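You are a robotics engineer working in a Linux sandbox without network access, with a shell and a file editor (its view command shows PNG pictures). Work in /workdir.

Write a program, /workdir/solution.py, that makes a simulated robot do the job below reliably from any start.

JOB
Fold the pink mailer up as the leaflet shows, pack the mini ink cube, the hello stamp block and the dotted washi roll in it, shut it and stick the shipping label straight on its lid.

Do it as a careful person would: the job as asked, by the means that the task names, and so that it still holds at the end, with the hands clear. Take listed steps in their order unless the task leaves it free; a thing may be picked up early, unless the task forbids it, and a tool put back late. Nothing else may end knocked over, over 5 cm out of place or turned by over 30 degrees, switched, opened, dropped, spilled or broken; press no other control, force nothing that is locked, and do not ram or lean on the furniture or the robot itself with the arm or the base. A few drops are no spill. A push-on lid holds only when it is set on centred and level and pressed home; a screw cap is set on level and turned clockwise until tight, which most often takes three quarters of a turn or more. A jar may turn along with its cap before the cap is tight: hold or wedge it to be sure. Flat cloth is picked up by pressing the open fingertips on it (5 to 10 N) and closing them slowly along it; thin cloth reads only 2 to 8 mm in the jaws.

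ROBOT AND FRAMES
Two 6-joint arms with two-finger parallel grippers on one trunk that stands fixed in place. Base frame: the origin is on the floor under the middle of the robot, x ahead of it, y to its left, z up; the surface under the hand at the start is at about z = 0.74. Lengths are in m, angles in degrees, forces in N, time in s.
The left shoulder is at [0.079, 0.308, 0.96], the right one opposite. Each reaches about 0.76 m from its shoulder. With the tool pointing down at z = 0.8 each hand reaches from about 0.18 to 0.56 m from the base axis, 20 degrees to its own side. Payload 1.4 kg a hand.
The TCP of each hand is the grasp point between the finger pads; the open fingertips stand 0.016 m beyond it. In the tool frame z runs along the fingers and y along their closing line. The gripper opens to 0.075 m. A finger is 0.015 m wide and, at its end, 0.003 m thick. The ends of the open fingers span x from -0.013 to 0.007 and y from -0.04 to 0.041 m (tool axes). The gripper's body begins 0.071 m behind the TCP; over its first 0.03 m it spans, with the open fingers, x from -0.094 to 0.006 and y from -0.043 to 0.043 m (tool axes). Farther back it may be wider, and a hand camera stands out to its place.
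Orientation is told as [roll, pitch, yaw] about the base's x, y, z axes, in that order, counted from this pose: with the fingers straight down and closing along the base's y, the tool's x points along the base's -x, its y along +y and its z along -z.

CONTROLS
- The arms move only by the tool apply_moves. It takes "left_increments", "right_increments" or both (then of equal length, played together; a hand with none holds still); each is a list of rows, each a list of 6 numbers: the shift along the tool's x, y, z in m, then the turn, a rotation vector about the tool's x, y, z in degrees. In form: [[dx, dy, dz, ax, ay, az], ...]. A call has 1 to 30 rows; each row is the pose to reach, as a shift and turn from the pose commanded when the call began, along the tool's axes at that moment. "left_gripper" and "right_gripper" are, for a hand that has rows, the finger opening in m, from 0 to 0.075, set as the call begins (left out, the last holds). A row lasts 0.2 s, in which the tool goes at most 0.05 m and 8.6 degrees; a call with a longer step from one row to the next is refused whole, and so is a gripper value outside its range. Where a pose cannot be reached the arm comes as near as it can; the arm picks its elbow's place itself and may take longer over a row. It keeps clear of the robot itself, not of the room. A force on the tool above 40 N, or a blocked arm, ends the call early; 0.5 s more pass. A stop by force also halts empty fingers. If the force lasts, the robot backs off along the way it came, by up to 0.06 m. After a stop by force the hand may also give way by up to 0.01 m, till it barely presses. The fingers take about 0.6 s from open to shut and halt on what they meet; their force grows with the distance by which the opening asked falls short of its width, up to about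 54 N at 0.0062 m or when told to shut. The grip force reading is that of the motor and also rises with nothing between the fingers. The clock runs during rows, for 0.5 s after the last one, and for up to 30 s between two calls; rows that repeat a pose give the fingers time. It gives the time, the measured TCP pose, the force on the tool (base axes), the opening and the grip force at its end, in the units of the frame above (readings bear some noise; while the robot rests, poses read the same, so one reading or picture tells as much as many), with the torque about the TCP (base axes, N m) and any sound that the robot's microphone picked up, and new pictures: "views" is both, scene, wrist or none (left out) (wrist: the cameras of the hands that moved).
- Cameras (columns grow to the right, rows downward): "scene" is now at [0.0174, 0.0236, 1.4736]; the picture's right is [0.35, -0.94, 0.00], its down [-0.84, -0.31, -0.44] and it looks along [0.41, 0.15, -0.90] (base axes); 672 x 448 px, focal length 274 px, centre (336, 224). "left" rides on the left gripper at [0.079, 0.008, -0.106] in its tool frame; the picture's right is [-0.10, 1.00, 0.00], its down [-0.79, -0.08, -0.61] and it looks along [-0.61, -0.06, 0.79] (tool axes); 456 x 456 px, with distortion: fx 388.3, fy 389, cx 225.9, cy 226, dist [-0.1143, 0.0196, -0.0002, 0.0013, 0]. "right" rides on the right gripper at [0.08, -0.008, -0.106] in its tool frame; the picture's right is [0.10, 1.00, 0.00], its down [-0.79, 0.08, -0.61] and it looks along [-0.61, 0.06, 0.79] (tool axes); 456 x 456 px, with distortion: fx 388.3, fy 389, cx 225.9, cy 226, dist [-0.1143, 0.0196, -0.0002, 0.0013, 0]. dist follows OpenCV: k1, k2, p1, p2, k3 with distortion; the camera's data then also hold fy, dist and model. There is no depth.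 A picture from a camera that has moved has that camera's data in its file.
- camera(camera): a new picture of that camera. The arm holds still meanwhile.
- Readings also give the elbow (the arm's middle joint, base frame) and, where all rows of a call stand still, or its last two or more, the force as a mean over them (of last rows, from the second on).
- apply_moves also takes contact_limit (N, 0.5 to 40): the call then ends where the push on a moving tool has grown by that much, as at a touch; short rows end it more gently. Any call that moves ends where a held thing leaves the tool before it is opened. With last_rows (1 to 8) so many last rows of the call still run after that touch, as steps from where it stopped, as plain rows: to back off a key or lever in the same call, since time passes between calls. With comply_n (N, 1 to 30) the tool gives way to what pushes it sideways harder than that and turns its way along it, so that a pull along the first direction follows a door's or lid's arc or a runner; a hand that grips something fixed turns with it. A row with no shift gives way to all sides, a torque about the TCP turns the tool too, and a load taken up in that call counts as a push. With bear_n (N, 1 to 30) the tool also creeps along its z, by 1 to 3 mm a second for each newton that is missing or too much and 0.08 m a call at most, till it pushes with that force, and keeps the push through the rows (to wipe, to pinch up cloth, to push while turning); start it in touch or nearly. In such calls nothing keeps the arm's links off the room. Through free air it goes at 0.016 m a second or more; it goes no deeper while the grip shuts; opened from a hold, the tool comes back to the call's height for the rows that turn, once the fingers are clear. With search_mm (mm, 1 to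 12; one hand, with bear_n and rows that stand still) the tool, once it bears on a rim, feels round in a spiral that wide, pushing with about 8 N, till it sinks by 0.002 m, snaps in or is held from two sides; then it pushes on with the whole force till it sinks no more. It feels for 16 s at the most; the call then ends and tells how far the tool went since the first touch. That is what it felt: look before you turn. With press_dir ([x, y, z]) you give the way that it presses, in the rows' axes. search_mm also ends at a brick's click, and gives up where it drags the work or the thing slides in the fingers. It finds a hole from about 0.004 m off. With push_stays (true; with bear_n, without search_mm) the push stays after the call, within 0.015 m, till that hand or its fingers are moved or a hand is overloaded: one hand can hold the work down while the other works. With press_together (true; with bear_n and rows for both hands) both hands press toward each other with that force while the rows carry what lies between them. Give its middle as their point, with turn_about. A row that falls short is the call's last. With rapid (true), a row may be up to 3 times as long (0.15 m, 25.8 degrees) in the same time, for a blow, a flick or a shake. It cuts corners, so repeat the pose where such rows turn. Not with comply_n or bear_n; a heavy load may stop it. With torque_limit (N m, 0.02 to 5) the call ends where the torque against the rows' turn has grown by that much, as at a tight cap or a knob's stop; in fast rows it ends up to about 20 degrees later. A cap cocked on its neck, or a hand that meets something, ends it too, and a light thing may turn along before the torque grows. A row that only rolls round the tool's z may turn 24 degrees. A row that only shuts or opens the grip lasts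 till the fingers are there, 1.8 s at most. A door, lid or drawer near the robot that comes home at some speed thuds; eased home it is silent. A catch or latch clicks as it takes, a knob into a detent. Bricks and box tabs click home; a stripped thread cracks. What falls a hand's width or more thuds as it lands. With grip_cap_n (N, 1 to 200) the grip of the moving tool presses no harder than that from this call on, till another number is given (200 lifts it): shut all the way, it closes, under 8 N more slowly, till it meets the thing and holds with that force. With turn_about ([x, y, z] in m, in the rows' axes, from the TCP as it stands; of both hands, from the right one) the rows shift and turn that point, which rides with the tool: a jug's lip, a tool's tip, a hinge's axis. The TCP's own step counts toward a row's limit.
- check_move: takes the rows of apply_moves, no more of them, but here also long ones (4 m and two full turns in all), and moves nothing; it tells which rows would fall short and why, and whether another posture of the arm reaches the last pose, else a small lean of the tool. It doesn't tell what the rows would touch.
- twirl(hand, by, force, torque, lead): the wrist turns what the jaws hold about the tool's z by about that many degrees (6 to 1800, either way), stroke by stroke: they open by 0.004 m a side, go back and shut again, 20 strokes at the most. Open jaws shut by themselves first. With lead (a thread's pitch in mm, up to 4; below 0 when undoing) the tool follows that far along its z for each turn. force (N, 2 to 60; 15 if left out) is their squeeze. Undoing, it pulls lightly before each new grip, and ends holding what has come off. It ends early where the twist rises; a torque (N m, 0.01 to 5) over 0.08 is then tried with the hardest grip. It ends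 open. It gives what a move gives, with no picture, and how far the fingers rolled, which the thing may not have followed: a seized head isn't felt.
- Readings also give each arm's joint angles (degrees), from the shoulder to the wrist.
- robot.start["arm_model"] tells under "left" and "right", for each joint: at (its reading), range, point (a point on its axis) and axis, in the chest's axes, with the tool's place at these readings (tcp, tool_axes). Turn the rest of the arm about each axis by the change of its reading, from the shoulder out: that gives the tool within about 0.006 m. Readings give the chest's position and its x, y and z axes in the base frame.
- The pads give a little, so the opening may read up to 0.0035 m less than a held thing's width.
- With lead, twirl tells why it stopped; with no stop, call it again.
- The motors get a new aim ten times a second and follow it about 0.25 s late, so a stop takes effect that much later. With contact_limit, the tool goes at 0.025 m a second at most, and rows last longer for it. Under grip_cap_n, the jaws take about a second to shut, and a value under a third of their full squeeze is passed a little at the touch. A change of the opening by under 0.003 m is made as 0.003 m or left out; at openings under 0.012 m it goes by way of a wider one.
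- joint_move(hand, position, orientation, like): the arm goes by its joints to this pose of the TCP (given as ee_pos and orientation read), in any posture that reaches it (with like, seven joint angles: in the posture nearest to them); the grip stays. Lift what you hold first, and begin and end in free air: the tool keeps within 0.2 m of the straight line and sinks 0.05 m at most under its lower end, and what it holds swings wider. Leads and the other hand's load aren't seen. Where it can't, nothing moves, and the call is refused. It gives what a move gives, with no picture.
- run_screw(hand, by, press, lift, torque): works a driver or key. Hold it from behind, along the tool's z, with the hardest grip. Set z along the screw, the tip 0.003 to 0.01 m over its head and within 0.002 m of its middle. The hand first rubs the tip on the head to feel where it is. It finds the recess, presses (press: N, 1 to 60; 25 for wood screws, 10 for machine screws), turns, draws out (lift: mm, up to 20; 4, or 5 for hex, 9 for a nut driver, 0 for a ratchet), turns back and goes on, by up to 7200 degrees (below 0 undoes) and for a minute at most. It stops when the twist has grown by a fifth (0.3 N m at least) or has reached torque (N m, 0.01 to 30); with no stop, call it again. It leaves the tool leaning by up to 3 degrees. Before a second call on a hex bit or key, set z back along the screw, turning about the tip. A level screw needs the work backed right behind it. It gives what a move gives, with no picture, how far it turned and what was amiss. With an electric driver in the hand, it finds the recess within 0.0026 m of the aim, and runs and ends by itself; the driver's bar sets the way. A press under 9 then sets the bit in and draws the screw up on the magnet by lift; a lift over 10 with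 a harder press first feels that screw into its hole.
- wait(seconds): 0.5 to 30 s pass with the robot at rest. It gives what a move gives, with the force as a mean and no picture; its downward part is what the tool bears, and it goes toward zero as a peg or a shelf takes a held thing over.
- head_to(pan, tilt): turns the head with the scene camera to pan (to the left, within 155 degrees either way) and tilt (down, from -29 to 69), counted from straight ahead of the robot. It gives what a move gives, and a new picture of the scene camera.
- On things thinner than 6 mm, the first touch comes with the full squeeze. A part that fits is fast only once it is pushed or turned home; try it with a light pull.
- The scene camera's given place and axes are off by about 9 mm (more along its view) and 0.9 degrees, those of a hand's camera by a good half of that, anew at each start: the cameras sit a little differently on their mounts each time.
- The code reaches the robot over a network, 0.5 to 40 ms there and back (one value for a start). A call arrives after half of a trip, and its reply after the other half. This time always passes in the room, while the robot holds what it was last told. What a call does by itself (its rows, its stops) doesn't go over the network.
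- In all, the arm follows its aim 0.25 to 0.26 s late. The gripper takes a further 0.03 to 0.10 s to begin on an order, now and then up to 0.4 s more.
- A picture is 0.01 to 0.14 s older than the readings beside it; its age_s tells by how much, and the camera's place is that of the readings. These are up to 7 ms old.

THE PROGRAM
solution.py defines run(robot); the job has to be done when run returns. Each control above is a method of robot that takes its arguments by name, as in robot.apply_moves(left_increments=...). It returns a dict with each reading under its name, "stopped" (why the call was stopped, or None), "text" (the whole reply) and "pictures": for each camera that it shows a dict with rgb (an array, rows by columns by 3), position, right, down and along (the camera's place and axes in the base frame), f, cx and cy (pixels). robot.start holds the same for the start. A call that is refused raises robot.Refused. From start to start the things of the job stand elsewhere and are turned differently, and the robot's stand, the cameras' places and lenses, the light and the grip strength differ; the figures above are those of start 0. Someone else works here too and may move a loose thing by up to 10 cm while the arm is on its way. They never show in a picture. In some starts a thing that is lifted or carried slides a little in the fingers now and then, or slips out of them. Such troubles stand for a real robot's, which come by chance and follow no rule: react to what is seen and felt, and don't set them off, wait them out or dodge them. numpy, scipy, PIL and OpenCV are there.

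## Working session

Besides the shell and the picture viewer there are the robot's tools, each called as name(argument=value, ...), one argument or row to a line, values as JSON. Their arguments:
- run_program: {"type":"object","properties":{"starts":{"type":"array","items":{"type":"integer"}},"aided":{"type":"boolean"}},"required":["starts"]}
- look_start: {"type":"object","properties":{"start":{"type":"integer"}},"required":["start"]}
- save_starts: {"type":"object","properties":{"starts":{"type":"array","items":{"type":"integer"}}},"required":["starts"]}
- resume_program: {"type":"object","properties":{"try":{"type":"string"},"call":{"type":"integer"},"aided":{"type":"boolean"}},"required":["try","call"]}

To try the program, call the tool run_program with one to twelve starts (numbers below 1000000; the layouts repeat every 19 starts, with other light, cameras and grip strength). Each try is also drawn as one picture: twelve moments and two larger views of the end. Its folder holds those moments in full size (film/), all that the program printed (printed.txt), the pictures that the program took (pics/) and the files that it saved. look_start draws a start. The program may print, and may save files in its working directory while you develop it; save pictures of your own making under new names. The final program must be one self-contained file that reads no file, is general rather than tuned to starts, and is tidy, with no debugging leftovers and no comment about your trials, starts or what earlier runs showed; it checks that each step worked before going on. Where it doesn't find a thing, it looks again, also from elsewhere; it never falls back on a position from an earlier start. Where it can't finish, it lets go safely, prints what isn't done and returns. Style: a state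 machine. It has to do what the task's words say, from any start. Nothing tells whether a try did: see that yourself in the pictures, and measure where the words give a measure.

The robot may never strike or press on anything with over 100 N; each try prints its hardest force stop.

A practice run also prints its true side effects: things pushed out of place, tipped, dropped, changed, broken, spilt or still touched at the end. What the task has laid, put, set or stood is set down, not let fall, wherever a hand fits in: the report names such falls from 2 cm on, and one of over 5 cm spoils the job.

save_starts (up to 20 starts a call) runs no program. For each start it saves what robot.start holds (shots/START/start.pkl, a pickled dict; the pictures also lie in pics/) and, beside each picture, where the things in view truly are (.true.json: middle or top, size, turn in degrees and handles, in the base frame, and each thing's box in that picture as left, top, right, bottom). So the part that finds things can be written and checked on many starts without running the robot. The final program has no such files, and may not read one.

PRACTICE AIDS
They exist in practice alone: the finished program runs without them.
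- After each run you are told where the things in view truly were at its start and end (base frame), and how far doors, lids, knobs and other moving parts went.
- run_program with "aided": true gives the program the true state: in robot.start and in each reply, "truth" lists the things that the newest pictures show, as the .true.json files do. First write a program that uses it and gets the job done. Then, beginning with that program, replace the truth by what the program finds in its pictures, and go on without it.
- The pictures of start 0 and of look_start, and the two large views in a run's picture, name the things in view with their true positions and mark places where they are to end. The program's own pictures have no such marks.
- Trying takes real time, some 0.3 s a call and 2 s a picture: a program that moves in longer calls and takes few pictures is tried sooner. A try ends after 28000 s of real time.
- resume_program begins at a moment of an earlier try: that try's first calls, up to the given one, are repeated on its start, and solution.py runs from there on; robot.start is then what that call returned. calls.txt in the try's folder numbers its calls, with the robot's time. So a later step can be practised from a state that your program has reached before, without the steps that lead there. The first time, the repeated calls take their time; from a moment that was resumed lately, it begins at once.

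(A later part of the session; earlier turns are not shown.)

```bash
cd /workdir && cat dev/dry.py dev/opt.py dev/plan.py dev/py dev/last dev/mont.py; ls runs/054_start1; cut -c1-200 runs/054_start1/log.txt | tail -30
```

```text
"""dry.py [X Y YAW] : runs solution.py's main on ideal arms and reports tight reach / clearance"""
import sys,inspect; from opt import *
import opt
g={'__name__':'dry'}; exec(compile(open('/workdir/solution.py').read(),'solution.py','exec'),g)
def reply_for(qs,gaps):
    r={'stopped':None,'time':0}
    for h,q in qs.items():
        P=Chain(h,q).pose; r[h+'_ee_pos']=(place(P,-16*EZ)+749*EZ)/1000; r[h+'_orientation']=Rotation.from_matrix(P[:3,:3]@DOWN).as_euler('xyz',degrees=True)
        r[h+'_joint angles']=np.insert(q,2,0); r[h+'_finger_gap']=gaps[h]/1000; r[h+'_grasp_force']=0; r[h+'_wrist_force']=[0,0,0]
    return r
class Fake:
    Refused=KeyError
    def __init__(s): s.q={h:solve_arm(h,PARKED[h])[0] for h in HANDS}; s.g={h:0 for h in HANDS}; s.start=reply_for(s.q,s.g)
    def __getattr__(s,n): return lambda **k:reply_for(s.q,s.g)
F=Fake(); Bd=g['Body']; jf=Bd.joints_for; rooms=[]
def joints_for(s,h,p):
    q,r=jf(s,h,p); rooms.append((r,h,place(inverse(s.tracker.box),p[:3,3]).round(),q.round())); return q,(max(r,1.1) if inspect.stack(0)[1].function in('follow','swing') else r)
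Bd.joints_for=joints_for; Bd.view=lambda s,n:None; Bd.settle=lambda *a,**k:None; Bd.get_in_step=lambda *a:None
PP=platepts(np.eye(4)); REC=[]; SEEN=set(); on0=g['on']
def on(panel,p,**a):
    r=on0(panel,p,**a); REC.append((r,{k.replace('_',' '):v for k,v in a.items()})); return r
g['on']=on
def cards(s,paths):
    A=dict(s.tracker.angles); Bi=inverse(s.tracker.box)
    for h in paths:
        tip=place(Bi,s.chain(h,F.q[h]).pose[:3,3])*(1,SIDE[h],1)
        if REC:
            r,a=min(REC,key=lambda t:norm(t[0]-tip))
            if norm(r-tip)<14+F.g[h]/2: A.update({k.replace('left',h):max(v,A[k.replace('left',h)]) for k,v in a.items()})
    P=folded(s.tracker.box,A); pts=np.vstack([place(P[n],GRID[n]) for n in P]); nm=np.concatenate([[abbr(n)]*len(GRID[n]) for n in P]); k=pts[:,2]>4; k[0]=True
    return pts[k],nm[k]
def play(s,paths,pushes=None,grips=None,**o):
    F.g.update(grips or {}); W={}; AT={}
    for h in HANDS: F.q[h]=s.arms[h].goal
    n=max(len(p) for p in paths.values())
    for k in sorted(set(list(range(0,n,2))+[n-1])):
        for h,p in paths.items(): F.q[h]=s.arms[h].goal=p[min(k,len(p)-1)]
        pts,nm=cards(s,paths)
        for h in HANDS:
            ch=s.chain(h,F.q[h]); d,q=hdist(h,ch.pose,int(F.g[h]),pts); d=d+np.where(q[:,2]>-22,99,0); i=d.argmin(); key=f'{h[0]}-{nm[i]}'
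            if d[i]-1.35<W.get(key,5): W[key]=d[i]-1.35; AT[key]=q[i].round()
            W[h[0]+'-arm']=min(W.get(h[0]+'-arm',99),ddist(drums(h,ch),pts))
        for h in paths:
            ch=s.chain(h,F.q[h]); gap=int(F.g[h]); D=drums(h,ch); ot=OTHER[h]; oc=s.chain(ot,F.q[ot]); op=place(oc.pose,hskin(ot,int(F.g[ot]))); sk=hskin(h,gap)
            S={'mat':place(ch.pose,sk[sk[:,2]<-40])[:,2].min(),'plate':min(hdist(h,ch.pose,gap,PP)[0].min(),ddist(D,PP)),'hh':min(hdist(h,ch.pose,gap,op)[0].min(),ddist(D,op),ddist(drums(ot,oc),place(ch.pose,sk)))}
            for a,v in S.items(): W[a]=min(W.get(a,999),v)
    r=min(rooms,key=lambda t:t[0]) if rooms else (99,); rooms.clear()
    bad=[f'{a} {v:.0f}{AT.get(a,"")}' for a,v in W.items() if v<{'mat':8}.get(a,12)]+([f'room {r[0]:.0f} {r[1][0]}{r[2]} q{r[3]}'] if r[0]<8 else [])
    bad=[b for b in bad if b not in SEEN]; SEEN.update(bad)
    if bad: print('/'.join(f'{f.function}:{f.lineno}' for f in inspect.stack(0)[::-1] if f.filename=='solution.py' and f.function not in('go','move','follow','swing','by','path')),*bad)
    s.reply=reply_for(F.q,F.g); REC.clear()
Bd.play=play
def grip(s,h,gap,**k): F.g[h]=gap; s.reply=reply_for(F.q,F.g)
Bd.grip=grip
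for n in('st','log','sync','checkpoint'): g[n]=lambda *a,**k:None
def sync(j,*n,**a):
    for k,v in A(**a).items(): j.tracker.expect(k,v,1)
g['sync']=sync; g['ang']=lambda n:90; g['Job'].look=lambda *a,**k:None
rs=g['restore']
def restore(r):
    j=rs(r)
    for h in HANDS: F.q[h]=j.body.arms[h].goal
    j.body.reply=reply_for(F.q,F.g)
    if len(sys.argv)>3: j.tracker.put_box(*map(float,sys.argv[1:4]),1,1)
    return j
g['restore']=restore; g['main'](F)
from plan import *
from scipy.spatial import ConvexHull
import itertools,functools
@functools.lru_cache(None)
def planes(hand,gap):
    P=[np.unique(ConvexHull(l).equations.round(5),axis=0) for l in hand_lumps(hand,np.eye(4),gap)]
    return np.vstack(P).astype(np.float32),np.cumsum([0]+[len(p) for p in P[:-1]])
def skin(lumps,step=12):
    out=[]
    for l in lumps:
        for s in ConvexHull(l).simplices:
            a,b,c=l[s]; n=int(max(norm(a-b),norm(b-c),norm(a-c))/step)+1
            out+=[a+(b-a)*i/n+(c-a)*k/n for i in range(n+1) for k in range(n+1-i)]
    out=np.array(out); return out[np.unique((out/(step/2)).round(),axis=0,return_index=True)[1]]
@functools.lru_cache(None)
def hskin(hand,gap): return skin(hand_lumps(hand,np.eye(4),gap),16)
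def hdist(hand,pose,gap,pts):
    P,ix=planes(hand,gap); q=place(inverse(pose),pts).astype(np.float32)
    return np.maximum.reduceat(q@P[:,:3].T+P[:,3],ix,axis=1).min(axis=1),q
def drums(hand,ch):
    p=ch.points; o=SIDE[hand]*ch.axes[4]; kn=p[2]+60*turn(-(90-FOREARM_BEND)*ch.axes[2])@ch.ways[2]
    return [(p[4]+30*o,p[4]+102*o,33),(p[3]+10*o,p[4]+10*o,42),(p[3]-45*ch.axes[3],p[3]+45*ch.axes[3],36),(kn,p[3],40)]
def ddist(D,pts):
    best=1e9
    for a,b,r in D:
        u=unit(b-a); t=(pts-a)@u; best=min(best,np.maximum(np.maximum(-t,t-norm(b-a)),norm(pts-a-np.outer(t,u))-r).min())
    return best
def grid(n,step=9):
    o=PANELS[n].outline; g=np.array(list(itertools.product(np.arange(o[:,0].min()+3,o[:,0].max(),step),np.arange(o[:,1].min()+3,o[:,1].max(),step))))
    g=np.vstack([g[PANELS[n].covers(g)],RIMS[n][::2,:2],o]); return np.c_[g,np.full(len(g),CARD/2)]
GRID={n:grid(n) for n in PANELS}
def cloud(angles,skip=()):
    p=np.vstack([place(P,GRID[n]) for n,P in folded(np.eye(4),angles).items() if abbr(n) not in skip]); return np.vstack([p[p[:,2]>4],[(0,0,-500)]])
def platepts(B): return place(inverse(B),[(x,y,z) for x,z in((152,85),(152,115),(152,146),(120,146),(80,146)) for y in range(-400,401,12)])
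BOXES=[boxat(335,0,0),boxat(365,0,0)]
def scores(hand,pose,gap,card,other=None,boxes=BOXES,free=14):
    d,q=hdist(hand,pose,gap,card); far=q[:,2]<-free
    S={'card':d[far].min()-1.35 if far.any() else 99}
    sk=hskin(hand,gap); sk=sk[sk[:,2]<-40]; S['mat']=place(pose,sk)[:,2].min()-3; S['room']=S['plate']=S['hh']=99
    for k,B in enumerate(boxes):
        qq,room=solve_arm(hand,B@pose); S['room']=min(S['room'],room)
        if room<0: break
        D=[(*place(inverse(B),[a,b]),r) for a,b,r in drums(hand,Chain(hand,qq))]; pp=platepts(B)
        S['card']=min(S['card'],ddist(D,card)); S['plate']=min(S['plate'],hdist(hand,pose,gap,pp)[0].min(),ddist(D,pp))
        if other is not None: S['hh']=min(S['hh'],hdist(hand,pose,gap,other[k])[0].min(),ddist(D,other[k]))
    return S
def otherpts(hand,pose,gap,boxes=BOXES): return [place(inverse(B),skin(arm_lumps(hand,Chain(hand,solve_arm(hand,B@pose)[0]),gap)[:-2],25)) for B in boxes]
def worth(S): return min(S['card'],S['mat']+4,S['room']+2,S['plate']-8,S['hh']-10)
def fmt(S): return ' '.join(f'{k} {v:.0f}' for k,v in S.items() if v<35)
def search(hand,cases,gap=0,other=None,n=4,cams=range(15,256,15),leans=range(0,66,10),boxes=BOXES,tows=range(0,360,20),free=14):
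    """cases: (tip,card cloud); one orientation for all"""
    s=SIDE[hand]; R=[]
    for c in cams:
        for l in leans:
            for t in (tows if l else [0]):
                w=99
                for tip,card in cases:
                    pose=stance(tip,s*c,l,s*t)
                    if solve_arm(hand,boxes[0]@pose)[1]<0 or place(pose,hskin(hand,gap))[:,2].min()<-6: w=-99; break
                    S=scores(hand,pose,gap,card,other,boxes,free)
                    if worth(S)<w: w,Sw=worth(S),S
                    if w<-5: break
                if w>-5: R.append((w,c,l,t,Sw))
    R.sort(key=lambda r:-r[0]); seen=[]
    for w,c,l,t,S in R:
        if all(abs(c-c0)>20 for c0 in seen) and len(seen)<n: seen.append(c); print(f'   {w:.0f} cam {s*c} lean {l} tow {s*t}:',fmt(S))
import sys; sys.path.insert(0,'/workdir/dev')
from lib import *
from scipy.optimize import nnls
def dist(A,B):
    c=A.mean(0); M=np.vstack([np.c_[(A-c).T,-(B-c).T],np.r_[np.ones(len(A)),np.zeros(len(B))]*3e3,np.r_[np.zeros(len(A)),np.ones(len(B))]*3e3])
    return nnls(M,np.array([0,0,0,3e3,3e3]),maxiter=500)[1]
def mindist(As,Bs,cap=60):
    best=(cap,-1,-1)
    ca=[(a.min(0),a.max(0)) for a in As]; cb=[(b.min(0),b.max(0)) for b in Bs]
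    for i,a in enumerate(As):
        for k,b in enumerate(Bs):
            if norm(np.maximum(0,np.maximum(ca[i][0]-cb[k][1],cb[k][0]-ca[i][1])))<best[0]:
                d=dist(a,b)
                if d<best[0]-1e-3 or (d<.01): best=(d+.011*(d<.01),i,k)
    return best
def slabs(box,angles):
    return {n:place(P,np.array([(x,y,z) for x,y in PANELS[n].outline for z in(0,CARD)])) for n,P in folded(box,angles).items()}
def A(**k):
    full={abbr(n):n for n in CREASES}; out={}
    for n,v in k.items():
        for m in ([n] if n in full else ['l'+n,'r'+n]): out[full[m]]=v
    return out
def boxat(x,y,yaw): return frame((x,y,0),turn(yaw*EZ))
def lumps_of(box,poses,gaps={}):
    L={};R={}
    for h,p in poses.items():
        q,room=solve_arm(h,box@p); L[h]=arm_lumps(h,Chain(h,q),gaps.get(h,0)); R[h]=(q,room)
    return L,R
def check(tag,box,poses,angles={},gaps={},near=4):
    L,R=lumps_of(box,poses,gaps); S=slabs(box,angles); s=tag
    for h in L:
        s+=f' | {h[0]} room {R[h][1]:.0f}'+(f' q{R[h][0].round()}' if R[h][1]<5 else '')
        z=min(l[:,2].min() for l in L[h][2:]); d=mindist(L[h][:-2],[block(*BASE_PLATE)])[0]
        s+=(f' low {z:.0f}' if z<8 else '')+(f' plate {d:.0f}' if d<20 else '')
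        for n,p in S.items():
            d,i,_=mindist(L[h],[p],near)
            if i>=0: s+=f' {abbr(n)}:{d:.0f}#{i}'
    if len(L)==2:
        d,i,k=mindist(*L.values()); s+=f' | hh {d:.0f}'+(f'#{i},{k}' if i>=0 else '')
    print(s)
def draw(box,poses,angles={},gaps={},views=((90,-90),(0,180),(0,90)),size=300,span=500,tag=''):
    L,R=lumps_of(box,poses,gaps); items=[(p,(190,170,240)) for p in slabs(box,angles).values()]+[(block(*BASE_PLATE),(90,90,90))]
    for h in L: items+=[(l,(200,120,40) if h=='left' else (40,150,40)) for l in L[h][:-2]]
    ims=[]; Bi=inverse(box)
    for el,az in views:
        if el==90: az=180
        eye=vec(cos(el)*cos(az),cos(el)*sin(az),sin(el)); right=vec(-sin(az),cos(az),0); up=cross(eye,right)
        im=np.full((size,size,3),255,np.uint8)
        for p,c in sorted(items,key=lambda t:place(Bi,t[0]).mean(0)@eye):
            q=place(Bi,p)-(20,0,120*(el<90)); px=(np.c_[q@right,-q@up]*size/span+size/2).astype(np.int32); H=cv2.convexHull(px)
            o=im.copy(); cv2.fillConvexPoly(o,H,c); im=cv2.addWeighted(o,.35,im,.65,0); cv2.polylines(im,[H],True,tuple(int(v*.6) for v in c),1)
        cv2.putText(im,tag,(2,12),0,.45,(0,0,0),1); ims.append(im)
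    return np.vstack(ims)
def show(ims): cv2.imwrite('/workdir/tmp/m.png',np.hstack(ims))
#!/bin/bash
PYTHONPATH=/workdir/dev:$PYTHONPATH exec python "$@"
#!/bin/bash
ls -d /workdir/runs/* | sort | tail -1
#!/usr/bin/env python3
# usage: mont.py cols scale file[:x0,y0,x1,y1] ...   (wrist pictures are turned upright)
import sys,cv2,numpy as np,os,glob
if os.path.exists('/workdir/tmp/m.png'): os.remove('/workdir/tmp/m.png')
cols=int(sys.argv[1]); sc=float(sys.argv[2]); ims=[]
for a in sys.argv[3:]:
    f,_,c=a.partition(':'); f=sorted(glob.glob(f))[0]; im=cv2.imread(f)
    if f.endswith('_left.png') or f.endswith('_right.png'): im=im[::-1,::-1]
    if c: x0,y0,x1,y1=map(int,c.split(',')); im=im[y0:y1,x0:x1]
    im=cv2.resize(im,None,fx=sc,fy=sc,interpolation=cv2.INTER_CUBIC if sc>1 else cv2.INTER_AREA)
    cv2.putText(im,os.path.basename(f)[:-4],(2,12),0,.45,(0,255,255),1); ims.append(im)
H=max(i.shape[0] for i in ims); W=max(i.shape[1] for i in ims)
rows=-(-len(ims)//cols); g=np.zeros((rows*H,cols*W,3),np.uint8)
for k,i in enumerate(ims): g[k//cols*H:k//cols*H+i.shape[0],k%cols*W:k%cols*W+i.shape[1]]=i
cv2.imwrite('/workdir/tmp/m.png',g); print(g.shape)
c0208.pkl
c0224.pkl
c0235.pkl
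c0255.pkl
calls.txt
film
film.png
log.txt
o0208r.jpg
o0208s.jpg
o0224r.jpg
o0224s.jpg
o0235r.jpg
o0235s.jpg
o0255l.jpg
o0255r.jpg
o0255s.jpg
pics
printed.txt
solution.py
u0208.pkl
u0224.pkl
u0235.pkl
u0255.pkl
[228] ear90 r[-12.1 -85.6  16.6] e[1.7 2.8 0.1] g0.0 T352,3,1 front:90 back:90 lo:90 lt:80 li:99 lfe:89 rfe:90 rbe:101
[229] ear160 r[-36.5 -47.1  19.9] e[-3.  -0.8 -1.7] g0.0 T352,3,1 front:90 back:90 lo:90 lt:80 li:99 lfe:89 lbe:89 rfe:161 rbe:101
[231] off r[ -22.8 -105.5   11.9] e[-0.1  0.3 -1.9] g0.0 T352,3,1 front:90 back:90 lo:90 lt:80 li:99 lfe:89 rfe:96 rbe:101
[235] look sr box [352.4   2.7   0.6] T352,3,1 agr 0.70/317 front=90(90) back=87(88) flap=-1 lo=89(90) lt=80(80) li=99(99) lfe=89(89) lbe=89(89) rfe=96(96) rbe=101(101)
== checkpoint 235 front ear t=371.1
[247] curl r[ -20.4 -177.    53.3] e[ 1.6  1.7 -3.6] g50.4 T352,3,1 front:90 back:88 lo:90 lt:80 li:99 lfe:89 lbe:89 rt:64 ri:15 rfe:96
[248] rest r[ -20.9 -232.    32.4] e[ 1.1 -4.  -8.5] g50.4 T352,3,1 front:90 back:89 lo:90 lt:80 li:99 lfe:89 lbe:89 ro:1 rt:30 ri:3 rfe:96
[250] (40, 52, 11) r[ -18.2 -145.8   67.5] e[ 4.2 -1.4 -3.2] g50.4 T352,3,1 front:90 back:88 lo:90 lt:80 li:99 lfe:89 lbe:89 ro:34 rt:60 ri:10 rfe:96
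[251] (84, 72, 13) r[-18.7 -75.4  66.8] e[ 3.7  2.9 -0.1] g50.4 T352,3,1 front:90 back:90 lo:90 lt:80 li:99 lfe:89 ro:87 rt:68 ri:11 rfe:96 rbe:101
[255] look lrs box [352.1   2.9   0.9] T352,3,1 agr 0.54/197 front=90(90) back=89(90) lid=-0(-1) flap=-1 lo=89(90) lt=80(80) li=99(99) lfe=89 lbe=89 ro=86(87) rt=68(68) ri=11(11) rfe=96(96) rbe=101(10
== checkpoint 255 up t=397.8
[256] i35 g50 F0.0 r[-19.1 -73.7  48.1] e[ 3.3  0.1 -1.1] g50.4 T352,3,1 front:90 back:89 lo:90 lt:80 li:99 ro:87 rt:94 ri:15 rfe:96 rbe:102
[257] i52 g38 F0.2 r[-19.9 -69.7  35.5] e[ 2.5  3.3 -0.1] g37.4 T352,3,1 front:90 back:90 lo:90 lt:80 li:99 ro:89 rt:98 ri:31 rfe:95 rbe:95
[258] i62 g31 F0.5 r[-19.8 -69.7  25.8] e[ 2.7  4.4 -0.1] g32.5 T352,3,1 front:90 back:90 lo:90 lt:80 li:99 ro:89 rt:98 ri:45 rfe:92 rbe:92
[259] i68 g27 F0.5 r[-19.3 -72.   22.9] e[3.2 2.3 1.7] g26.6 T352,3,1 front:90 back:90 lo:90 lt:80 li:99 ro:89 rt:98 ri:54 rfe:92 rbe:92
[260] i80 g16 F16.8 r[-19.5 -74.3  22.2] e[3.  2.4 4. ] g18.9 T352,3,1 front:90 back:90 lo:90 lt:80 li:99 ro:90 rt:85 ri:78 rfe:91 rbe:91
[261] i90 g0 F15.9 r[-18.8 -75.9  22.6] e[3.6 4.2 5.6] g16.8 T352,3,1 front:90 back:90 lo:90 lt:80 li:99 ro:90 rt:80 ri:86 rfe:91 rbe:91
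  call 262 apply_moves {'right hand out of reach, approached as far as the arm can': "row 2 (row 2: the arm would meet the robot's body; short by 0.016 m and 3.0 degrees)"}
ses}, speed, {hand: push}, None if gap is None else {hand: gap}, **options)
    ~~~~~~~~~~~^^^^^^^^^^^^^^^^^^^^^^^^^^^^^^^^^^^^^^^^^^^^^^^^^^^^^^^^^^^^^^^^^^^^^^^^^^^^^^^^^^^^^
  File "solution.py", line 778, in follow
    self.play(joint_paths, pushes, grips, **options)
    ~~~~~~~~~^^^^^^^^^^^^^^^^^^^^^^^^^^^^^^^^^^^^^^^
  File "solution.py", line 765, in play
    self.send(commands, grips, **options)
    ~~~~~~~~~^^^^^^^^^^^^^^^^^^^^^^^^^^^^
  File "solution.py", line 747, in send
    raise Trouble(f"a move was cut short ({problem})")
<run_path>.Trouble: a move was cut short (out of reach)
```

View /workdir/start0/pics/000_scene.png

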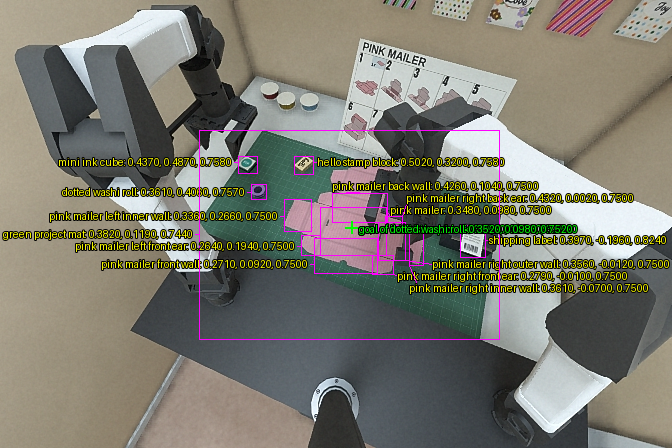

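```bash
cd /workdir && python - <<'E'
s=open('dev/strokes.py').read()
a=s.index('def side_down'); b=s.index('def padpose')
s=s[:a]+'''def side_down(h):
    for t,i,g,R,f,cap in((78,35,50,31,-3,30),(85,52,38,33,-3,30),(90,62,31,37,-2,30),(90,68,27,40,-1,30),(90,84,13,43,1.5,45),(90,90,10,45,-7,45),(90,90,0,45,-7,30)):
        h.go(SP(S(89,t,i,R),max(g,9)),push=(0,.5,f),gap=g,grip_cap_n=cap); h.st(f'i{i} g{g} F{h.b.reply[h.h+"_grasp_force"]}')
    h.go(h.here()); h.go(h.here(),gap=30); h.st('open')
'''+s[b:]
open('dev/strokes.py','w').write(s)
E
cat > dev/e5.py <<'E'
def main(robot):
    j=restore(robot); b=j.body; L=W(j,'left'); R=W(j,'right'); b.view('scene')
    side_down(R); R.by(0,0,65); sync(j,'left','right','scene'); checkpoint(j,'side')
E
dev/build.py dev/e5.py runs/054_start1/c0255.pkl
```

```text
(no output)
```

resume_program(
  try="054_start1",
  call=255,
  aided=true,
)

```text
start 1: the program ran to its end; ended at 409 s after 16 calls; force stops 0; side effects: km box front is still touched; picture: runs/055_start1/film.png
truly, at the start (base frame, m): pink mailer middle [0.352, 0.001, 0.75], turned -89.0 degrees; mini ink cube middle [0.571, 0.204, 0.758], turned 100.0 degrees; pink mailer inside top [0.356, 0.001, 0.752], turned -89.0 degrees; hello stamp block middle [0.514, 0.273, 0.758], turned 81.0 degrees; dotted washi roll middle [0.395, 0.386, 0.757], turned 137.0 degrees; shipping label middle [0.446, -0.313, 0.824], turned -89.0 degrees; pink mailer right front ear middle [0.277, -0.102, 0.75], turned to -0.0 degrees (shut 90.0, open 0.0); pink mailer front wall middle [0.274, 0.0, 0.75], turned to 0.0 degrees (shut 90.0, open 0.0); pink mailer right outer wall middle [0.353, -0.109, 0.75], turned to 0.0 degrees (shut 90.0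, open 0.0); pink mailer right wall top middle [0.354, -0.139, 0.75], turned to -0.0 degrees (shut 90.0, open 0.0); pink mailer right inner wall middle [0.354, -0.168, 0.75], turned to -0.0 degrees (shut 90.0, open 0.0); pink mailer right back ear middle [0.43, -0.1, 0.75], turned to 0.0 degrees (shut 90.0, open 0.0); pink mailer left front ear middle [0.274, 0.102, 0.75], turned to -0.0 degrees (shut 90.0, open 0.0); pink mailer back wall middle [0.43, 0.002, 0.75], turned to -0.0 degrees (shut 90.0, open 0.0); green project mat middle [0.427, 0.002, 0.744], turned -89.0 degrees; pink mailer left inner wall middle [0.35, 0.17, 0.75], turned to -0.0 degrees (shut 90.0, open 0.0)
truly, at the end (base frame, m): pink mailer middle [0.352, 0.003, 0.75], turned -90.0 degrees; mini ink cube middle [0.572, 0.204, 0.758], turned 100.0 degrees; pink mailer inside top [0.356, 0.003, 0.752], turned -90.0 degrees; hello stamp block middle [0.514, 0.273, 0.758], turned 81.0 degrees; dotted washi roll middle [0.395, 0.386, 0.757], turned 137.0 degrees; shipping label middle [0.446, -0.313, 0.824], turned -89.0 degrees; pink mailer right wall top middle [0.352, -0.077, 0.804], turned to 81.9 degrees (shut 90.0, open 0.0); pink mailer front wall middle [0.3, 0.003, 0.777], turned to 90.1 degrees (shut 90.0, open 0.0); pink mailer left inner wall middle [0.351, 0.079, 0.779], turned to 99.3 degrees (shut 90.0, open 0.0); pink mailer left wall top middle [0.351, 0.083, 0.804], turned to 79.8 degrees (shut 90.0, open 0.0); pink mailer right front ear middle [0.323, -0.077, 0.776], turned to 89.6 degrees (shut 90.0, open 0.0); pink mailer left outer wall middle [0.351, 0.086, 0.777], turned to 89.6 degrees (shut 90.0, open 0.0); pink mailer right inner wall middle [0.352, -0.073, 0.779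], turned to 97.2 degrees (shut 90.0, open 0.0); pink mailer right outer wall middle [0.352, -0.081, 0.777], turned to 89.5 degrees (shut 90.0, open 0.0); pink mailer right lid wing middle [0.404, -0.088, 0.854], turned to 0.0 degrees (shut 90.0, open 0.0); pink mailer back wall middle [0.403, 0.003, 0.777], turned to 90.5 degrees (shut 90.0, open 0.0)
truly, parts that move: pink mailer right front ear turns from 90 (shut) to 0 (open) degrees: -0 at the start, -0 to 161.3 on the way, 89.6 at the end; pink mailer front wall turns from 90 (shut) to 0 (open) degrees: 0 at the start, 0 to 90.2 on the way, 90.1 at the end; pink mailer right outer wall turns from 90 (shut) to 0 (open) degrees: 0 at the start, 0 to 90.5 on the way, 89.5 at the end; pink mailer right wall top turns from 90 (shut) to 0 (open) degrees: -0 at the start, -0.3 to 81.9 on the way, 81.9 at the end; pink mailer right inner wall turns from 90 (shut) to 0 (open) degrees: -0 at the start, -0 to 98.5 on the way, 97.2 at the end; pink mailer right back ear turns from 90 (shut) to 0 (open) degrees: 0 at the start, -5.7 to 169.6 on the way, 101.1 at the end; pink mailer left front ear turns from 90 (shut) to 0 (open) degrees: -0 at the start, -0 to 89.4 on the way, 89.4 at the end; pink mailer back wall turns from 90 (shut) to 0 (open) degrees: -0 at the start, -0 to 90.5 on the way, 90.5 at the end
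```

```bash
cd /workdir && cut -c1-200 $(dev/last)/log.txt
```

```text
[257] i35 g50 F0.1 r[-19.1 -73.6  48. ] e[ 3.4  0.3 -1.2] g50.4 T352,3,1 front:90 back:89 lid:-1 lo:90 lt:80 li:99 lfe:89 lbe:89 ro:88 ri:15 rfe:96
[258] i52 g38 F0.3 r[-20.  -69.7  35.8] e[2.4 3.2 0.2] g40.3 T352,3,1 front:90 back:90 lid:-1 lo:90 lt:80 li:99 lfe:89 lbe:90 ro:90 ri:30 rfe:96
[259] i62 g31 F0.5 r[-20.5 -70.5  26.7] e[2.  3.6 0.8] g29.7 T352,3,1 front:90 back:90 lid:-1 lo:90 lt:80 li:99 lfe:89 lbe:90 ro:89 ri:47 rfe:93
[260] i68 g27 F0.6 r[-20.1 -71.8  22.7] e[2.4 2.5 1.5] g26.9 T352,3,1 front:90 back:90 lid:-1 lo:90 lt:80 li:99 lfe:89 lbe:90 ro:89 ri:54 rfe:92
[261] i84 g13 F21.1 r[-19.8 -75.8  22.5] e[2.7 1.8 7.9] g16.1 T352,3,1 front:90 back:90 lid:-1 lo:90 lt:80 li:99 lfe:89 lbe:90 ro:90 ri:91 rfe:92
  call 262 apply_moves {'stopped': 'stopped in row 1 (right hand): the held thing left the tool; the commanded pose is now the measured one', 'heard': 'click', 'stopped in row 1 (right hand)': 'the he
[263] i90 g10 F0.9 r[-26.5 -79.6   4.2] e[-4.   1.  -7.8] g9.8 T352,3,0 front:90 back:90 lo:90 lt:80 li:99 lfe:89 lbe:90 ro:90 ri:98 rfe:90
[264] i90 g0 F31.3 r[-26.4 -79.9   4.3] e[-3.9  0.2 -7.7] g8.8 T352,3,0 front:90 back:90 lo:90 lt:80 li:99 lfe:89 lbe:90 ro:90 ri:98 rfe:90
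[266] open r[-25.6 -80.7   6.6] e[-3.2 -0.7 -5.4] g29.7 T352,3,0 front:90 back:90 lo:90 lt:80 li:99 lfe:89 lbe:90 ro:90 ri:97 rfe:90
[271] look lrs box [351.7   2.5   0.5] T352,3,0 agr 0.60/252 front=90(90) back=89(90) lid=-1 flap=-1 lo=90(90) lt=80(80) li=99(99) lfe=89 lbe=90 ro=89(90) rt=82(82) ri=97(97) rfe=90(90) rbe=101
== checkpoint 271 side t=409.4
```

```bash
cd /workdir && ls runs/055_start1/pics runs/055_start1/film && dev/mont.py 3 1 runs/055_start1/o0271l.jpg runs/055_start1/o0271r.jpg runs/055_start1/o0271s.jpg
```

```text
runs/055_start1/film:
00_299s.png
01_315s.png
02_332s.png
03_352s.png
04_371s.png
05_392s.png
06_392s.png
07_398s.png
08_398s.png
09_409s.png
10_409s.png
11_409s.png

runs/055_start1/pics:
302_scene.json
302_scene.png
303_scene.json
303_scene.png
315_scene.json
315_scene.png
316_left.json
316_left.png
317_right.json
317_right.png
318_scene.json
318_scene.png
(456, 1368, 3)
```

View /workdir/tmp/m.png

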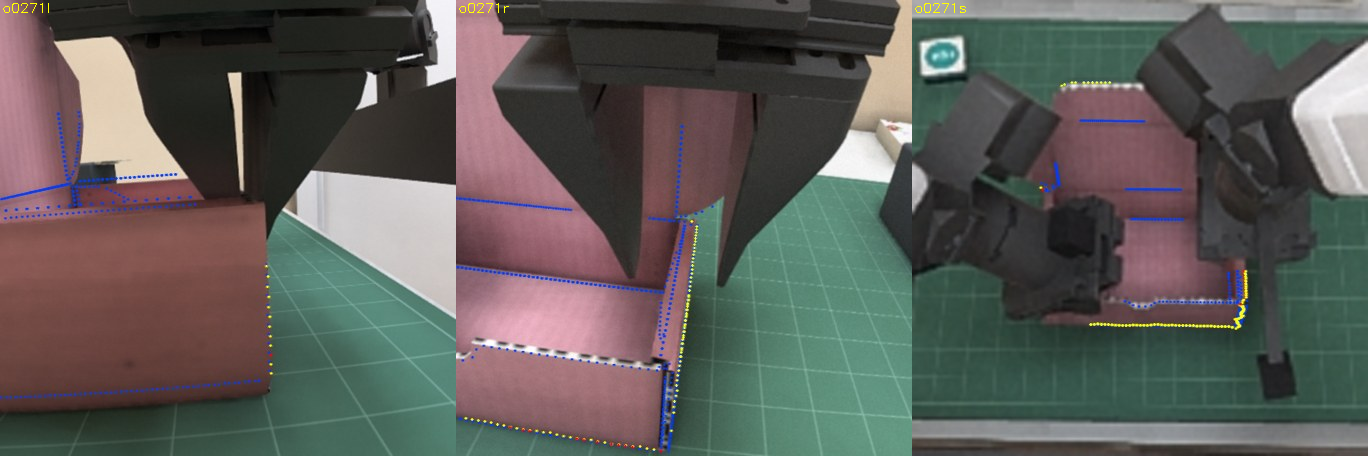

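```bash
cd /workdir && cat > tmp/w.py <<'E'
from opt import *
exec(open('dev/strokes.py').read())
T=dict(front=90,back=90,o=90,t=81,i=98,fe=90,be=90)
bx=[boxat(350,0,0),boxat(375,0,0)]
hold=MIRROR@St((-51.5,50,27),90,(42,90),at=(6,0,0))@MIRROR
print(fmt(scores('right',hold,3,cloud(A(**T),['front']),None,bx)))
ot=otherpts('right',hold,3,bx)
for es in((-15,0,20),(20,45),(45,70),(70,90),(90,110),(110,130),(130,145),(145,160)):
    print(es); cases=[]
    for e in es:
        a=A(**T,lw=e,lid=7*cos(e)); cases.append((place(folded(np.eye(4),a)['left wing'],(104.6+47,71.9+37,-6)),cloud(a)))
    search('left',cases,0,ot,n=3,cams=range(90,256,20),boxes=bx,leans=range(10,66,10),tows=range(0,240,20))
E
time dev/py tmp/w.py
```

```text
card -2
(-15, 0, 20)
   11 cam 130 lean 60 tow 80: card 11 room 28
   9 cam 230 lean 60 tow 80: card 9 room 29
   9 cam 170 lean 60 tow 80: card 9 room 28
(20, 45)
   19 cam 150 lean 60 tow 80: card 19 room 28
   18 cam 230 lean 60 tow 80: card 18 room 29
   16 cam 110 lean 60 tow 80: card 16 room 28
(45, 70)
   30 cam 250 lean 60 tow 80: room 28
   30 cam 210 lean 60 tow 80: room 28
   30 cam 170 lean 60 tow 80: room 28
(70, 90)
   34 cam 190 lean 60 tow 100: room 32
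   34 cam 230 lean 60 tow 100: room 32
   29 cam 130 lean 60 tow 100: card 29
(90, 110)
   33 cam 230 lean 60 tow 100: card 33 room 33
   29 cam 170 lean 60 tow 120: room 27
   27 cam 130 lean 60 tow 120: room 25
(110, 130)
   27 cam 230 lean 60 tow 120: room 25
   24 cam 90 lean 60 tow 120: room 22
   23 cam 150 lean 60 tow 140: room 21
(130, 145)
   27 cam 170 lean 60 tow 160: room 26
   26 cam 130 lean 60 tow 140: card 32 room 24
   23 cam 90 lean 60 tow 120: card 23 room 27
(145, 160)
   25 cam 210 lean 60 tow 160: card 35 room 23
   25 cam 170 lean 60 tow 160: card 29 room 31 hh 35
   24 cam 110 lean 60 tow 140: card 29 room 27 hh 34
real	0m27.306s
user	0m25.793s
sys	0m1.511s
```

```bash
cd /workdir && python - <<'E'
s=open('src/50_motion.py').read()
print(s.count('in_step'))
E
cat >> dev/strokes.py <<'E'
def release(h,gap=30,up=45):
    h.go(h.here()); h.go(h.here(),gap=gap); h.by(0,0,up); h.b.arms[h.h].in_step=False
def wing(h,top=160,hold=8):
    def E(e):
        tow,=keys(e,(0,70),(50,78),(90,105),(120,135),(160,165))
        return St(on('left wing',(104.6+47,71.9+37,-6),back=90,lid=6*cos(e)*min(1,max(e,0)/15),left_wing=e),170,(58,tow))
    h.swing(shifted(E(-25),vec(-20,60,10))); h.go(shifted(E(-25),vec(0,30,0)),E(-25))
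    for A in(range(-10,51,10),(60,70,80,90),range(100,top+1,10)):
        h.go(*[E(e) for e in A],push=[-2.2*vec(cos(e),sin(e),0)*(e>0) for e in A]); h.st('wing%d'%A[-1])
    h.wait(hold); h.b.view(h.h)
    h.go(*[E(e) for e in range(top-10,59,-10)]); h.st('off'); h.by(-10,50,10)
def flap_pinch(h,top=85,tilt=10,beta=55):
    def P(f,out=0):
        return folded(np.eye(4),dict(back=90,lid=-tilt*min(1,f/60),flap=f))['flap']@inverse(folded(np.eye(4),dict(back=90))['flap'])@St((51.5,46+out,168),90,(beta,90),at=(6,0,0))
    h.swing(P(0,55),40); h.go(P(0)); h.b.settle(h.h); h.b.grip(h.h,0,grip_cap_n=25); h.st('pinch')
    for A in(range(5,41,5),range(45,top+1,5)):
        h.go(*[P(f) for f in A]); h.st('flap%d'%A[-1])
    h.wait(6); h.b.view(h.h)
    h.go(*[P(f) for f in range(top-5,44,-5)]); h.go(h.here(),gap=36); h.st('open'); h.go(P(45,55)); h.b.arms[h.h].in_step=False
def hold_top(h,f=20):
    H=lambda z:St((-15,80,z),180,(45,90))
    h.swing(shifted(H(90),vec(0,30,0))); h.go(H(62)); h.b.settle(h.h); h.go(H(56.5),speed=20,push=(0,0,-2)); h.go(H(56.5),push=(0,0,-f)); h.st('hold')
E
python - <<'E'
s=open('dev/strokes.py').read()
s=s.replace("def pinch_front(h):\n    P=lambda z:St((-51.5,38,z)","def pinch_front(h,y=38):\n    P=lambda z:St((-51.5,y,z)").replace("h.go(P(75),gap=34,speed=100); h.go(P(27))","h.swing(P(80),34); h.go(P(27))")
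open('dev/strokes.py','w').write(s)
E
cat > dev/e5.py <<'E'
def main(robot):
    j=restore(robot); b=j.body; L=W(j,'left'); R=W(j,'right'); b.view('scene')
    R.by(0,50,10); b.arms['right'].in_step=False
    wing(R); sync(j,'scene','right',rw=90); checkpoint(j,'rw')
    release(L); L.by(0,90,10); pinch_front(R,45); wing(L); sync(j,'scene','left',lw=90); checkpoint(j,'lw')
    flap_pinch(L); sync(j,'scene','left','right',flap=45); checkpoint(j,'flap')
    release(R); R.by(0,70,10); hold_top(R); sync(j,'scene','left','right'); checkpoint(j,'held')
E
dev/build.py dev/e5.py runs/055_start1/c0271.pkl && dev/py dev/dry.py
```

```text
8
main:1110 l-front -5[  3.  -4. -34.]
main:1111/wing:1092 r-rw 1[-68.  23. -53.] room 6 r[  54. -162.  111.] q[  1.  56.  70.  82.  38. -25.]
main:1111/wing:1092 room 7 r[  59. -155.  109.] q[  2.  57.  68.  81.  37. -24.]
main:1111/wing:1096 r-rw 4[-35.   8. -22.]
main:1112/pinch_front:1077 r-rw 2[-42. -37. -48.]
main:1112/pinch_front:1077 r-rt 3[ 12. -16. -43.]
main:1112/pinch_front:1077 r-front -2[ -8.  -1. -24.]
main:1112/wing:1092 room 1 l[ 54. 162. 111.] q[ -0.  58.  66.  87.  37. -22.]
main:1112/wing:1092 room 1 l[ 59. 155. 109.] q[  1.  59.  64.  87.  36. -21.]
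main:1112/wing:1096 l-lw 4[-35.  -8. -22.]
main:1113/flap_pinch:1102 l-flap -3[  2.   5. -28.]
main:1113/flap_pinch:1102 l-flap 1[  9.   9. -25.] room 5 l[ 51.  43. 157.] q[ 32.  24. 159. -83.  66. -78.]
main:1113/flap_pinch:1104 l-flap -3[-11.  21. -23.]
main:1114/release:1087 r-ri 3[ 12. -13. -43.]
```

```bash
cd /workdir && sed -i 's/tow,=keys(e,(0,70),(50,78),(90,105),(120,135),(160,165))/lean,tow=keys(e,(0,52,76),(50,56,80),(90,58,105),(120,58,135),(160,58,165))/; s/left_wing=e),170,(58,tow))/left_wing=e),170,(lean,tow))/' dev/strokes.py && dev/build.py dev/e5.py runs/055_start1/c0271.pkl && dev/py dev/dry.py | grep wing
```

```text
main:1111/wing:1096 r-rw 3[-36.  12. -25.]
main:1112/wing:1096 l-lw 3[-36. -12. -25.]
```

resume_program(
  try="055_start1",
  call=271,
  aided=true,
)

```text
start 1: the program ran to its end; ended at 522 s after 72 calls; force stops 0; side effects: km box right roll is still touched; picture: runs/056_start1/film.png
truly, at the start (base frame, m): pink mailer middle [0.352, 0.001, 0.75], turned -89.0 degrees; mini ink cube middle [0.571, 0.204, 0.758], turned 100.0 degrees; pink mailer inside top [0.356, 0.001, 0.752], turned -89.0 degrees; hello stamp block middle [0.514, 0.273, 0.758], turned 81.0 degrees; dotted washi roll middle [0.395, 0.386, 0.757], turned 137.0 degrees; shipping label middle [0.446, -0.313, 0.824], turned -89.0 degrees; pink mailer right front ear middle [0.277, -0.102, 0.75], turned to -0.0 degrees (shut 90.0, open 0.0); pink mailer front wall middle [0.274, 0.0, 0.75], turned to 0.0 degrees (shut 90.0, open 0.0); pink mailer right outer wall middle [0.353, -0.109, 0.75], turned to 0.0 degrees (shut 90.0, open 0.0); pink mailer right wall top middle [0.354, -0.139, 0.75], turned to -0.0 degrees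 (shut 90.0, open 0.0); pink mailer right inner wall middle [0.354, -0.168, 0.75], turned to -0.0 degrees (shut 90.0, open 0.0); pink mailer right back ear middle [0.43, -0.1, 0.75], turned to 0.0 degrees (shut 90.0, open 0.0); pink mailer left front ear middle [0.274, 0.102, 0.75], turned to -0.0 degrees (shut 90.0, open 0.0); pink mailer back wall middle [0.43, 0.002, 0.75], turned to -0.0 degrees (shut 90.0, open 0.0); green project mat middle [0.427, 0.002, 0.744], turned -89.0 degrees; pink mailer left inner wall middle [0.35, 0.17, 0.75], turned to -0.0 degrees (shut 90.0, open 0.0)
truly, at the end (base frame, m): pink mailer middle [0.353, 0.003, 0.751], turned -90.0 degrees; pink mailer inside top [0.357, 0.003, 0.752], turned -90.0 degrees; dotted washi roll middle [0.395, 0.386, 0.757], turned 137.0 degrees; shipping label middle [0.446, -0.313, 0.824], turned -89.0 degrees; pink mailer right wall top middle [0.353, -0.077, 0.804], turned to 81.9 degrees (shut 90.0, open 0.0); pink mailer right outer wall middle [0.353, -0.081, 0.777], turned to 89.8 degrees (shut 90.0, open 0.0); pink mailer right inner wall middle [0.353, -0.074, 0.779], turned to 97.2 degrees (shut 90.0, open 0.0); pink mailer right front ear middle [0.324, -0.077, 0.776], turned to 89.5 degrees (shut 90.0, open 0.0); pink mailer right lid wing middle [0.387, -0.069, 0.855], turned to 92.9 degrees (shut 90.0, open 0.0); pink mailer left lid wing middle [0.388, 0.075, 0.855], turned to 87.7 degrees (shut 90.0, open 0.0); pink mailer front wall middle [0.302, 0.003, 0.777], turned to 90.0 degrees (shut 90.0, open 0.0); pink mailer tuck flap middle [0.393, 0.002, 0.92], turned to 44.9 degrees (shut 90.0, open 0.0); pink mailer lid middle [0.407, 0.002, 0.853], turned to -1.1 degrees (shut 90.0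, open 0.0); pink mailer back wall middle [0.405, 0.002, 0.777], turned to 89.3 degrees (shut 90.0, open 0.0); pink mailer left wall top middle [0.354, 0.083, 0.804], turned to 79.8 degrees (shut 90.0, open 0.0); green project mat middle [0.427, 0.002, 0.744], turned -89.0 degrees
truly, parts that move: pink mailer right front ear turns from 90 (shut) to 0 (open) degrees: -0 at the start, -0 to 95.9 on the way, 89.5 at the end; pink mailer front wall turns from 90 (shut) to 0 (open) degrees: 0 at the start, 0 to 91.4 on the way, 90 at the end; pink mailer right outer wall turns from 90 (shut) to 0 (open) degrees: 0 at the start, 0 to 90.5 on the way, 89.8 at the end; pink mailer right wall top turns from 90 (shut) to 0 (open) degrees: -0 at the start, -0 to 98.3 on the way, 81.9 at the end; pink mailer right inner wall turns from 90 (shut) to 0 (open) degrees: -0 at the start, -0 to 98.5 on the way, 97.2 at the end; pink mailer right back ear turns from 90 (shut) to 0 (open) degrees: 0 at the start, 0 to 102.7 on the way, 89.4 at the end; pink mailer left front ear turns from 90 (shut) to 0 (open) degrees: -0 at the start, -0 to 89.4 on the way, 89.4 at the end; pink mailer back wall turns from 90 (shut) to 0 (open) degrees: -0 at the start, -0 to 91.5 on the way, 89.3 at the end
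```

```bash
cd /workdir && cat > dev/lg <<'E'
#!/bin/bash
# compact log of the last run
sed -E 's/ (lo|lt|li|ro|rt|ri|lfe|rfe|lbe|rbe)[:=][-0-9~()]+//g; s/ front[:=](89|90|91)(\([0-9]+\))?//; s/ back[:=](89|90|91)(\([0-9]+\))?//' ${1:-$(/workdir/dev/last)}/log.txt | cut -c1-${W:-190}
E
chmod +x dev/lg; dev/lg
```

```text
[277] wing50 r[  26.5 -101.7   99.2] e[ 1.7 -0.4 -0.5] g0.0 T352,3,0 z2 t1 back:92 rw:34
[278] wing90 r[ 19.4 -78.9 102.7] e[4.9 0.3 1.3] g0.0 T352,3,0 z2 t1 lid:6 rw:78
[279] wing160 r[ 39.4 -38.4 106.5] e[2.8 1.2 3.3] g0.0 T352,3,0 back:88 lid:-5 rw:156
[282] off r[ 20.3 -96.5  99.2] e[-0.4  0.3 -0.7] g0.0 T352,3,0 rw:93
[286] look sr box [352.4   2.8   0.1] T352,3,0 agr 0.54/331 back=88(89) lid=-1 flap=-1 rw=93(93)
== checkpoint 286 rw t=437.6
[297] pinch r[-54.1 -42.1  30.3] e[-2.6 -1.5 -0.7] g2.8 T352,4,0 z1 t0
[301] wing50 l[ 29.  100.1 100.7] e[ 4.2 -1.2  0.9] g0.0 T352,4,0 z2 t2 lw:30
[302] wing90 l[ 23.1  80.6 103. ] e[8.6 1.4 1.5] g0.0 T352,4,0 z2 t2 lw:75
[303] wing160 l[ 39.6  44.2 103.2] e[3.  4.5 0.1] g0.0 T354,2,-1 back:88 lid:-6 lw:146
[306] off l[19.  97.1 98.9] e[-1.7  0.3 -1. ] g0.0 T354,2,-1 lw:88
[310] look sl box [354.3   2.3  -1.2] T354,2,-1 agr 0.53/358 back=88(89) lid=-1 flap=-1 lw=87(88) rw=93(93)
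== checkpoint 310 lw t=481.0
[316] pinch l[ 53.7  43.4 174.9] e[2.2 0.8 1.9] g2.4 T354,2,-1 flap:1 lw:88 rw:93
[317] flap40 l[ 49.8  43.3 171.2] e[-2.9  0.8  2.1] g2.4 T354,2,-1 back:88 lid:-3 flap:36 lw:88 rw:93
[318] flap85 l[ 48.8  43.3 158.2] e[-1.8  0.8  0.8] g2.4 T354,2,-1 back:88 lid:-6 flap:83 lw:88 rw:93
[322] open l[ 52.2  43.2 169.4] e[-0.8  0.6  1.3] g36.4 T354,2,-1 lid:-1 flap:45 lw:88 rw:93
[327] look slr box [354.2   2.1  -0.9] T354,2,-1 agr 0.60/370 lid=-1(-1) flap=45(45) lw=87(88) rw=93(93)
== checkpoint 327 flap t=507.0
[339] hold r[-16.1 -83.2  52.1] e[-1.1 -3.2 -4.4] g0.0 T353,3,0 z1 t0 lid:-1 flap:45 lw:88 rw:93
[343] look slr box [353.1   3.2  -0.4] T353,3,0 z1 t0 agr 0.55/567 lid=-1(-1) flap=45(45) lw=87(88) rw=93(93)
== checkpoint 343 held t=521.9
```

```bash
cd /workdir && dev/mont.py 3 0.9 runs/056_start1/o0343l.jpg runs/056_start1/o0343r.jpg runs/056_start1/o0343s.jpg
```

```text
(410, 1230, 3)
```

View /workdir/tmp/m.png

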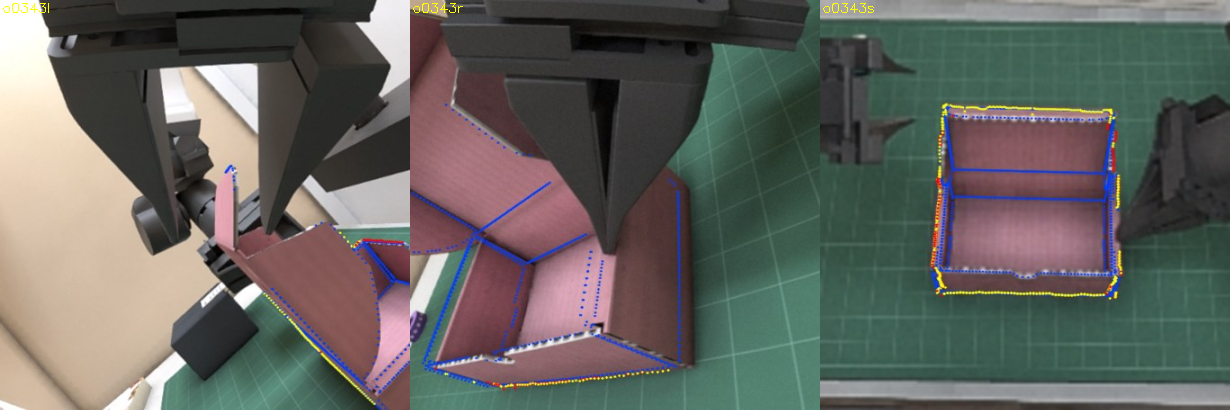

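```bash
cd /workdir && cat >> dev/strokes.py <<'E'
def steer(h,r=38,lean=36,y=0,fm=108):
    def pt(l,f,r): return on('flap',(204.2+r,y,0),back=90,lid=l,flap=f)
    def P(l,f):
        k=l+f>90+lean
        return St(pt(l,f,r-12*k),180,(lean,180),at=(6-12*k,0,0))
    def F(l,f,ml,mf):
        p=pt(l,f,r-12*(l+f>90+lean)); a=p-vec(51.5,0,54.45); c=p-on('lid',(204.2,0,1.35),back=90,lid=l)
        fx,fz=np.linalg.solve([[-a[2],a[0]],[-c[2],c[0]]],[ml,mf]); return vec(fx,0,fz)
    h.swing(shifted(P(0,48),vec(0,90,25))); h.go(shifted(P(0,48),vec(6,0,14))); h.b.settle(h.h); h.go(P(0,48),speed=30)
    for Q in(((2,55,40,20),(5,65,100,70),(7,80,130,130),(7,95,120,160),(7,fm,120,170)),((15,fm,150,170),(25,fm,150,170),(35,fm,150,170),(45,fm,150,170)),((55,fm,150,170),),((62,fm,150,170),),((70,106,150,160),),((78,104,150,150),)):
        h.path([P(*q[:2]) for q in Q],[F(*q) for q in Q],speed=40); h.b.view('scene'); h.st(str(Q[-1][:2])+str(F(*Q[-1])))
    h.go(shifted(h.here(),vec(-12,0,6))); h.b.view('scene'); h.st('off')
def press_lid(h):
    P=lambda z:St((-35,0,z),180,(15,180),at=(6,0,0))
    h.by(-10,0,60); h.go(P(110)); h.b.view('scene'); h.st('above')
    for z,f in((70,2),(60,3),(56,3),(56,10)):
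        h.go(P(z),push=(0,0,-f),speed=40); h.b.view('scene'); h.st(f'z{z} f{f}')
    h.wait(5); h.go(P(90)); h.b.view('scene'); h.st('off'); h.wait(20); h.b.view('scene'); h.st('20s')
E
cat > dev/e5.py <<'E'
def main(robot):
    j=restore(robot); b=j.body; L=W(j,'left'); R=W(j,'right'); b.view('scene')
    steer(L); sync(j,'scene','left','right',lid=75,flap=100); checkpoint(j,'in')
    press_lid(L); sync(j,'scene','left','right',lid=90,flap=90); checkpoint(j,'shut')
E
dev/build.py dev/e5.py runs/056_start1/c0343.pkl && dev/py dev/dry.py
```

```text
main:1128/steer:1118 plate 9
main:1128/steer:1118 plate -2
main:1128/steer:1118 plate 1
main:1128/steer:1118 plate -7
main:1128/steer:1118 plate -6
main:1128/steer:1119 plate -8
main:1129/press_lid:1124 l-lid -0[  8.  -2. -23.]
main:1129/press_lid:1124 l-lid -3[  1.   4. -23.]
```

```bash
cd /workdir && python - <<'E'
s=open('dev/strokes.py').read()
s=s.replace("def steer(h,r=38,lean=36,y=0,fm=108):","def steer(h,r=27,lean=27,y=0,fm=108):").replace("""        k=l+f>90+lean
        return St(pt(l,f,r-12*k),180,(lean,180),at=(6-12*k,0,0))""","""        return St(pt(l,f,r),90,(28,90),(lean,180),at=(6,0,0))""").replace("p=pt(l,f,r-12*(l+f>90+lean));","p=pt(l,f,r);")
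s=s.replace("P=lambda z:St((-35,0,z),180,(15,180),at=(6,0,0))","P=lambda z:St((-30,0,z),90,(28,90),(15,180),at=(6,0,0))")
open('dev/strokes.py','w').write(s)
E
dev/build.py dev/e5.py runs/056_start1/c0343.pkl && dev/py dev/dry.py
```

```text
main:1127/steer:1115 l-flap 4[ 12.  -8. -23.]
main:1127/steer:1117 l-flap 4[ 13. -11. -25.]
main:1127/steer:1117 l-flap 4[ 11.  12. -26.]
main:1128/press_lid:1123 l-flap -1[  5.  -7. -27.]
main:1128/press_lid:1123 l-flap -4[  3.  -6. -30.]
main:1128/press_lid:1124 l-lid 4[ 12.  -9. -22.]
```

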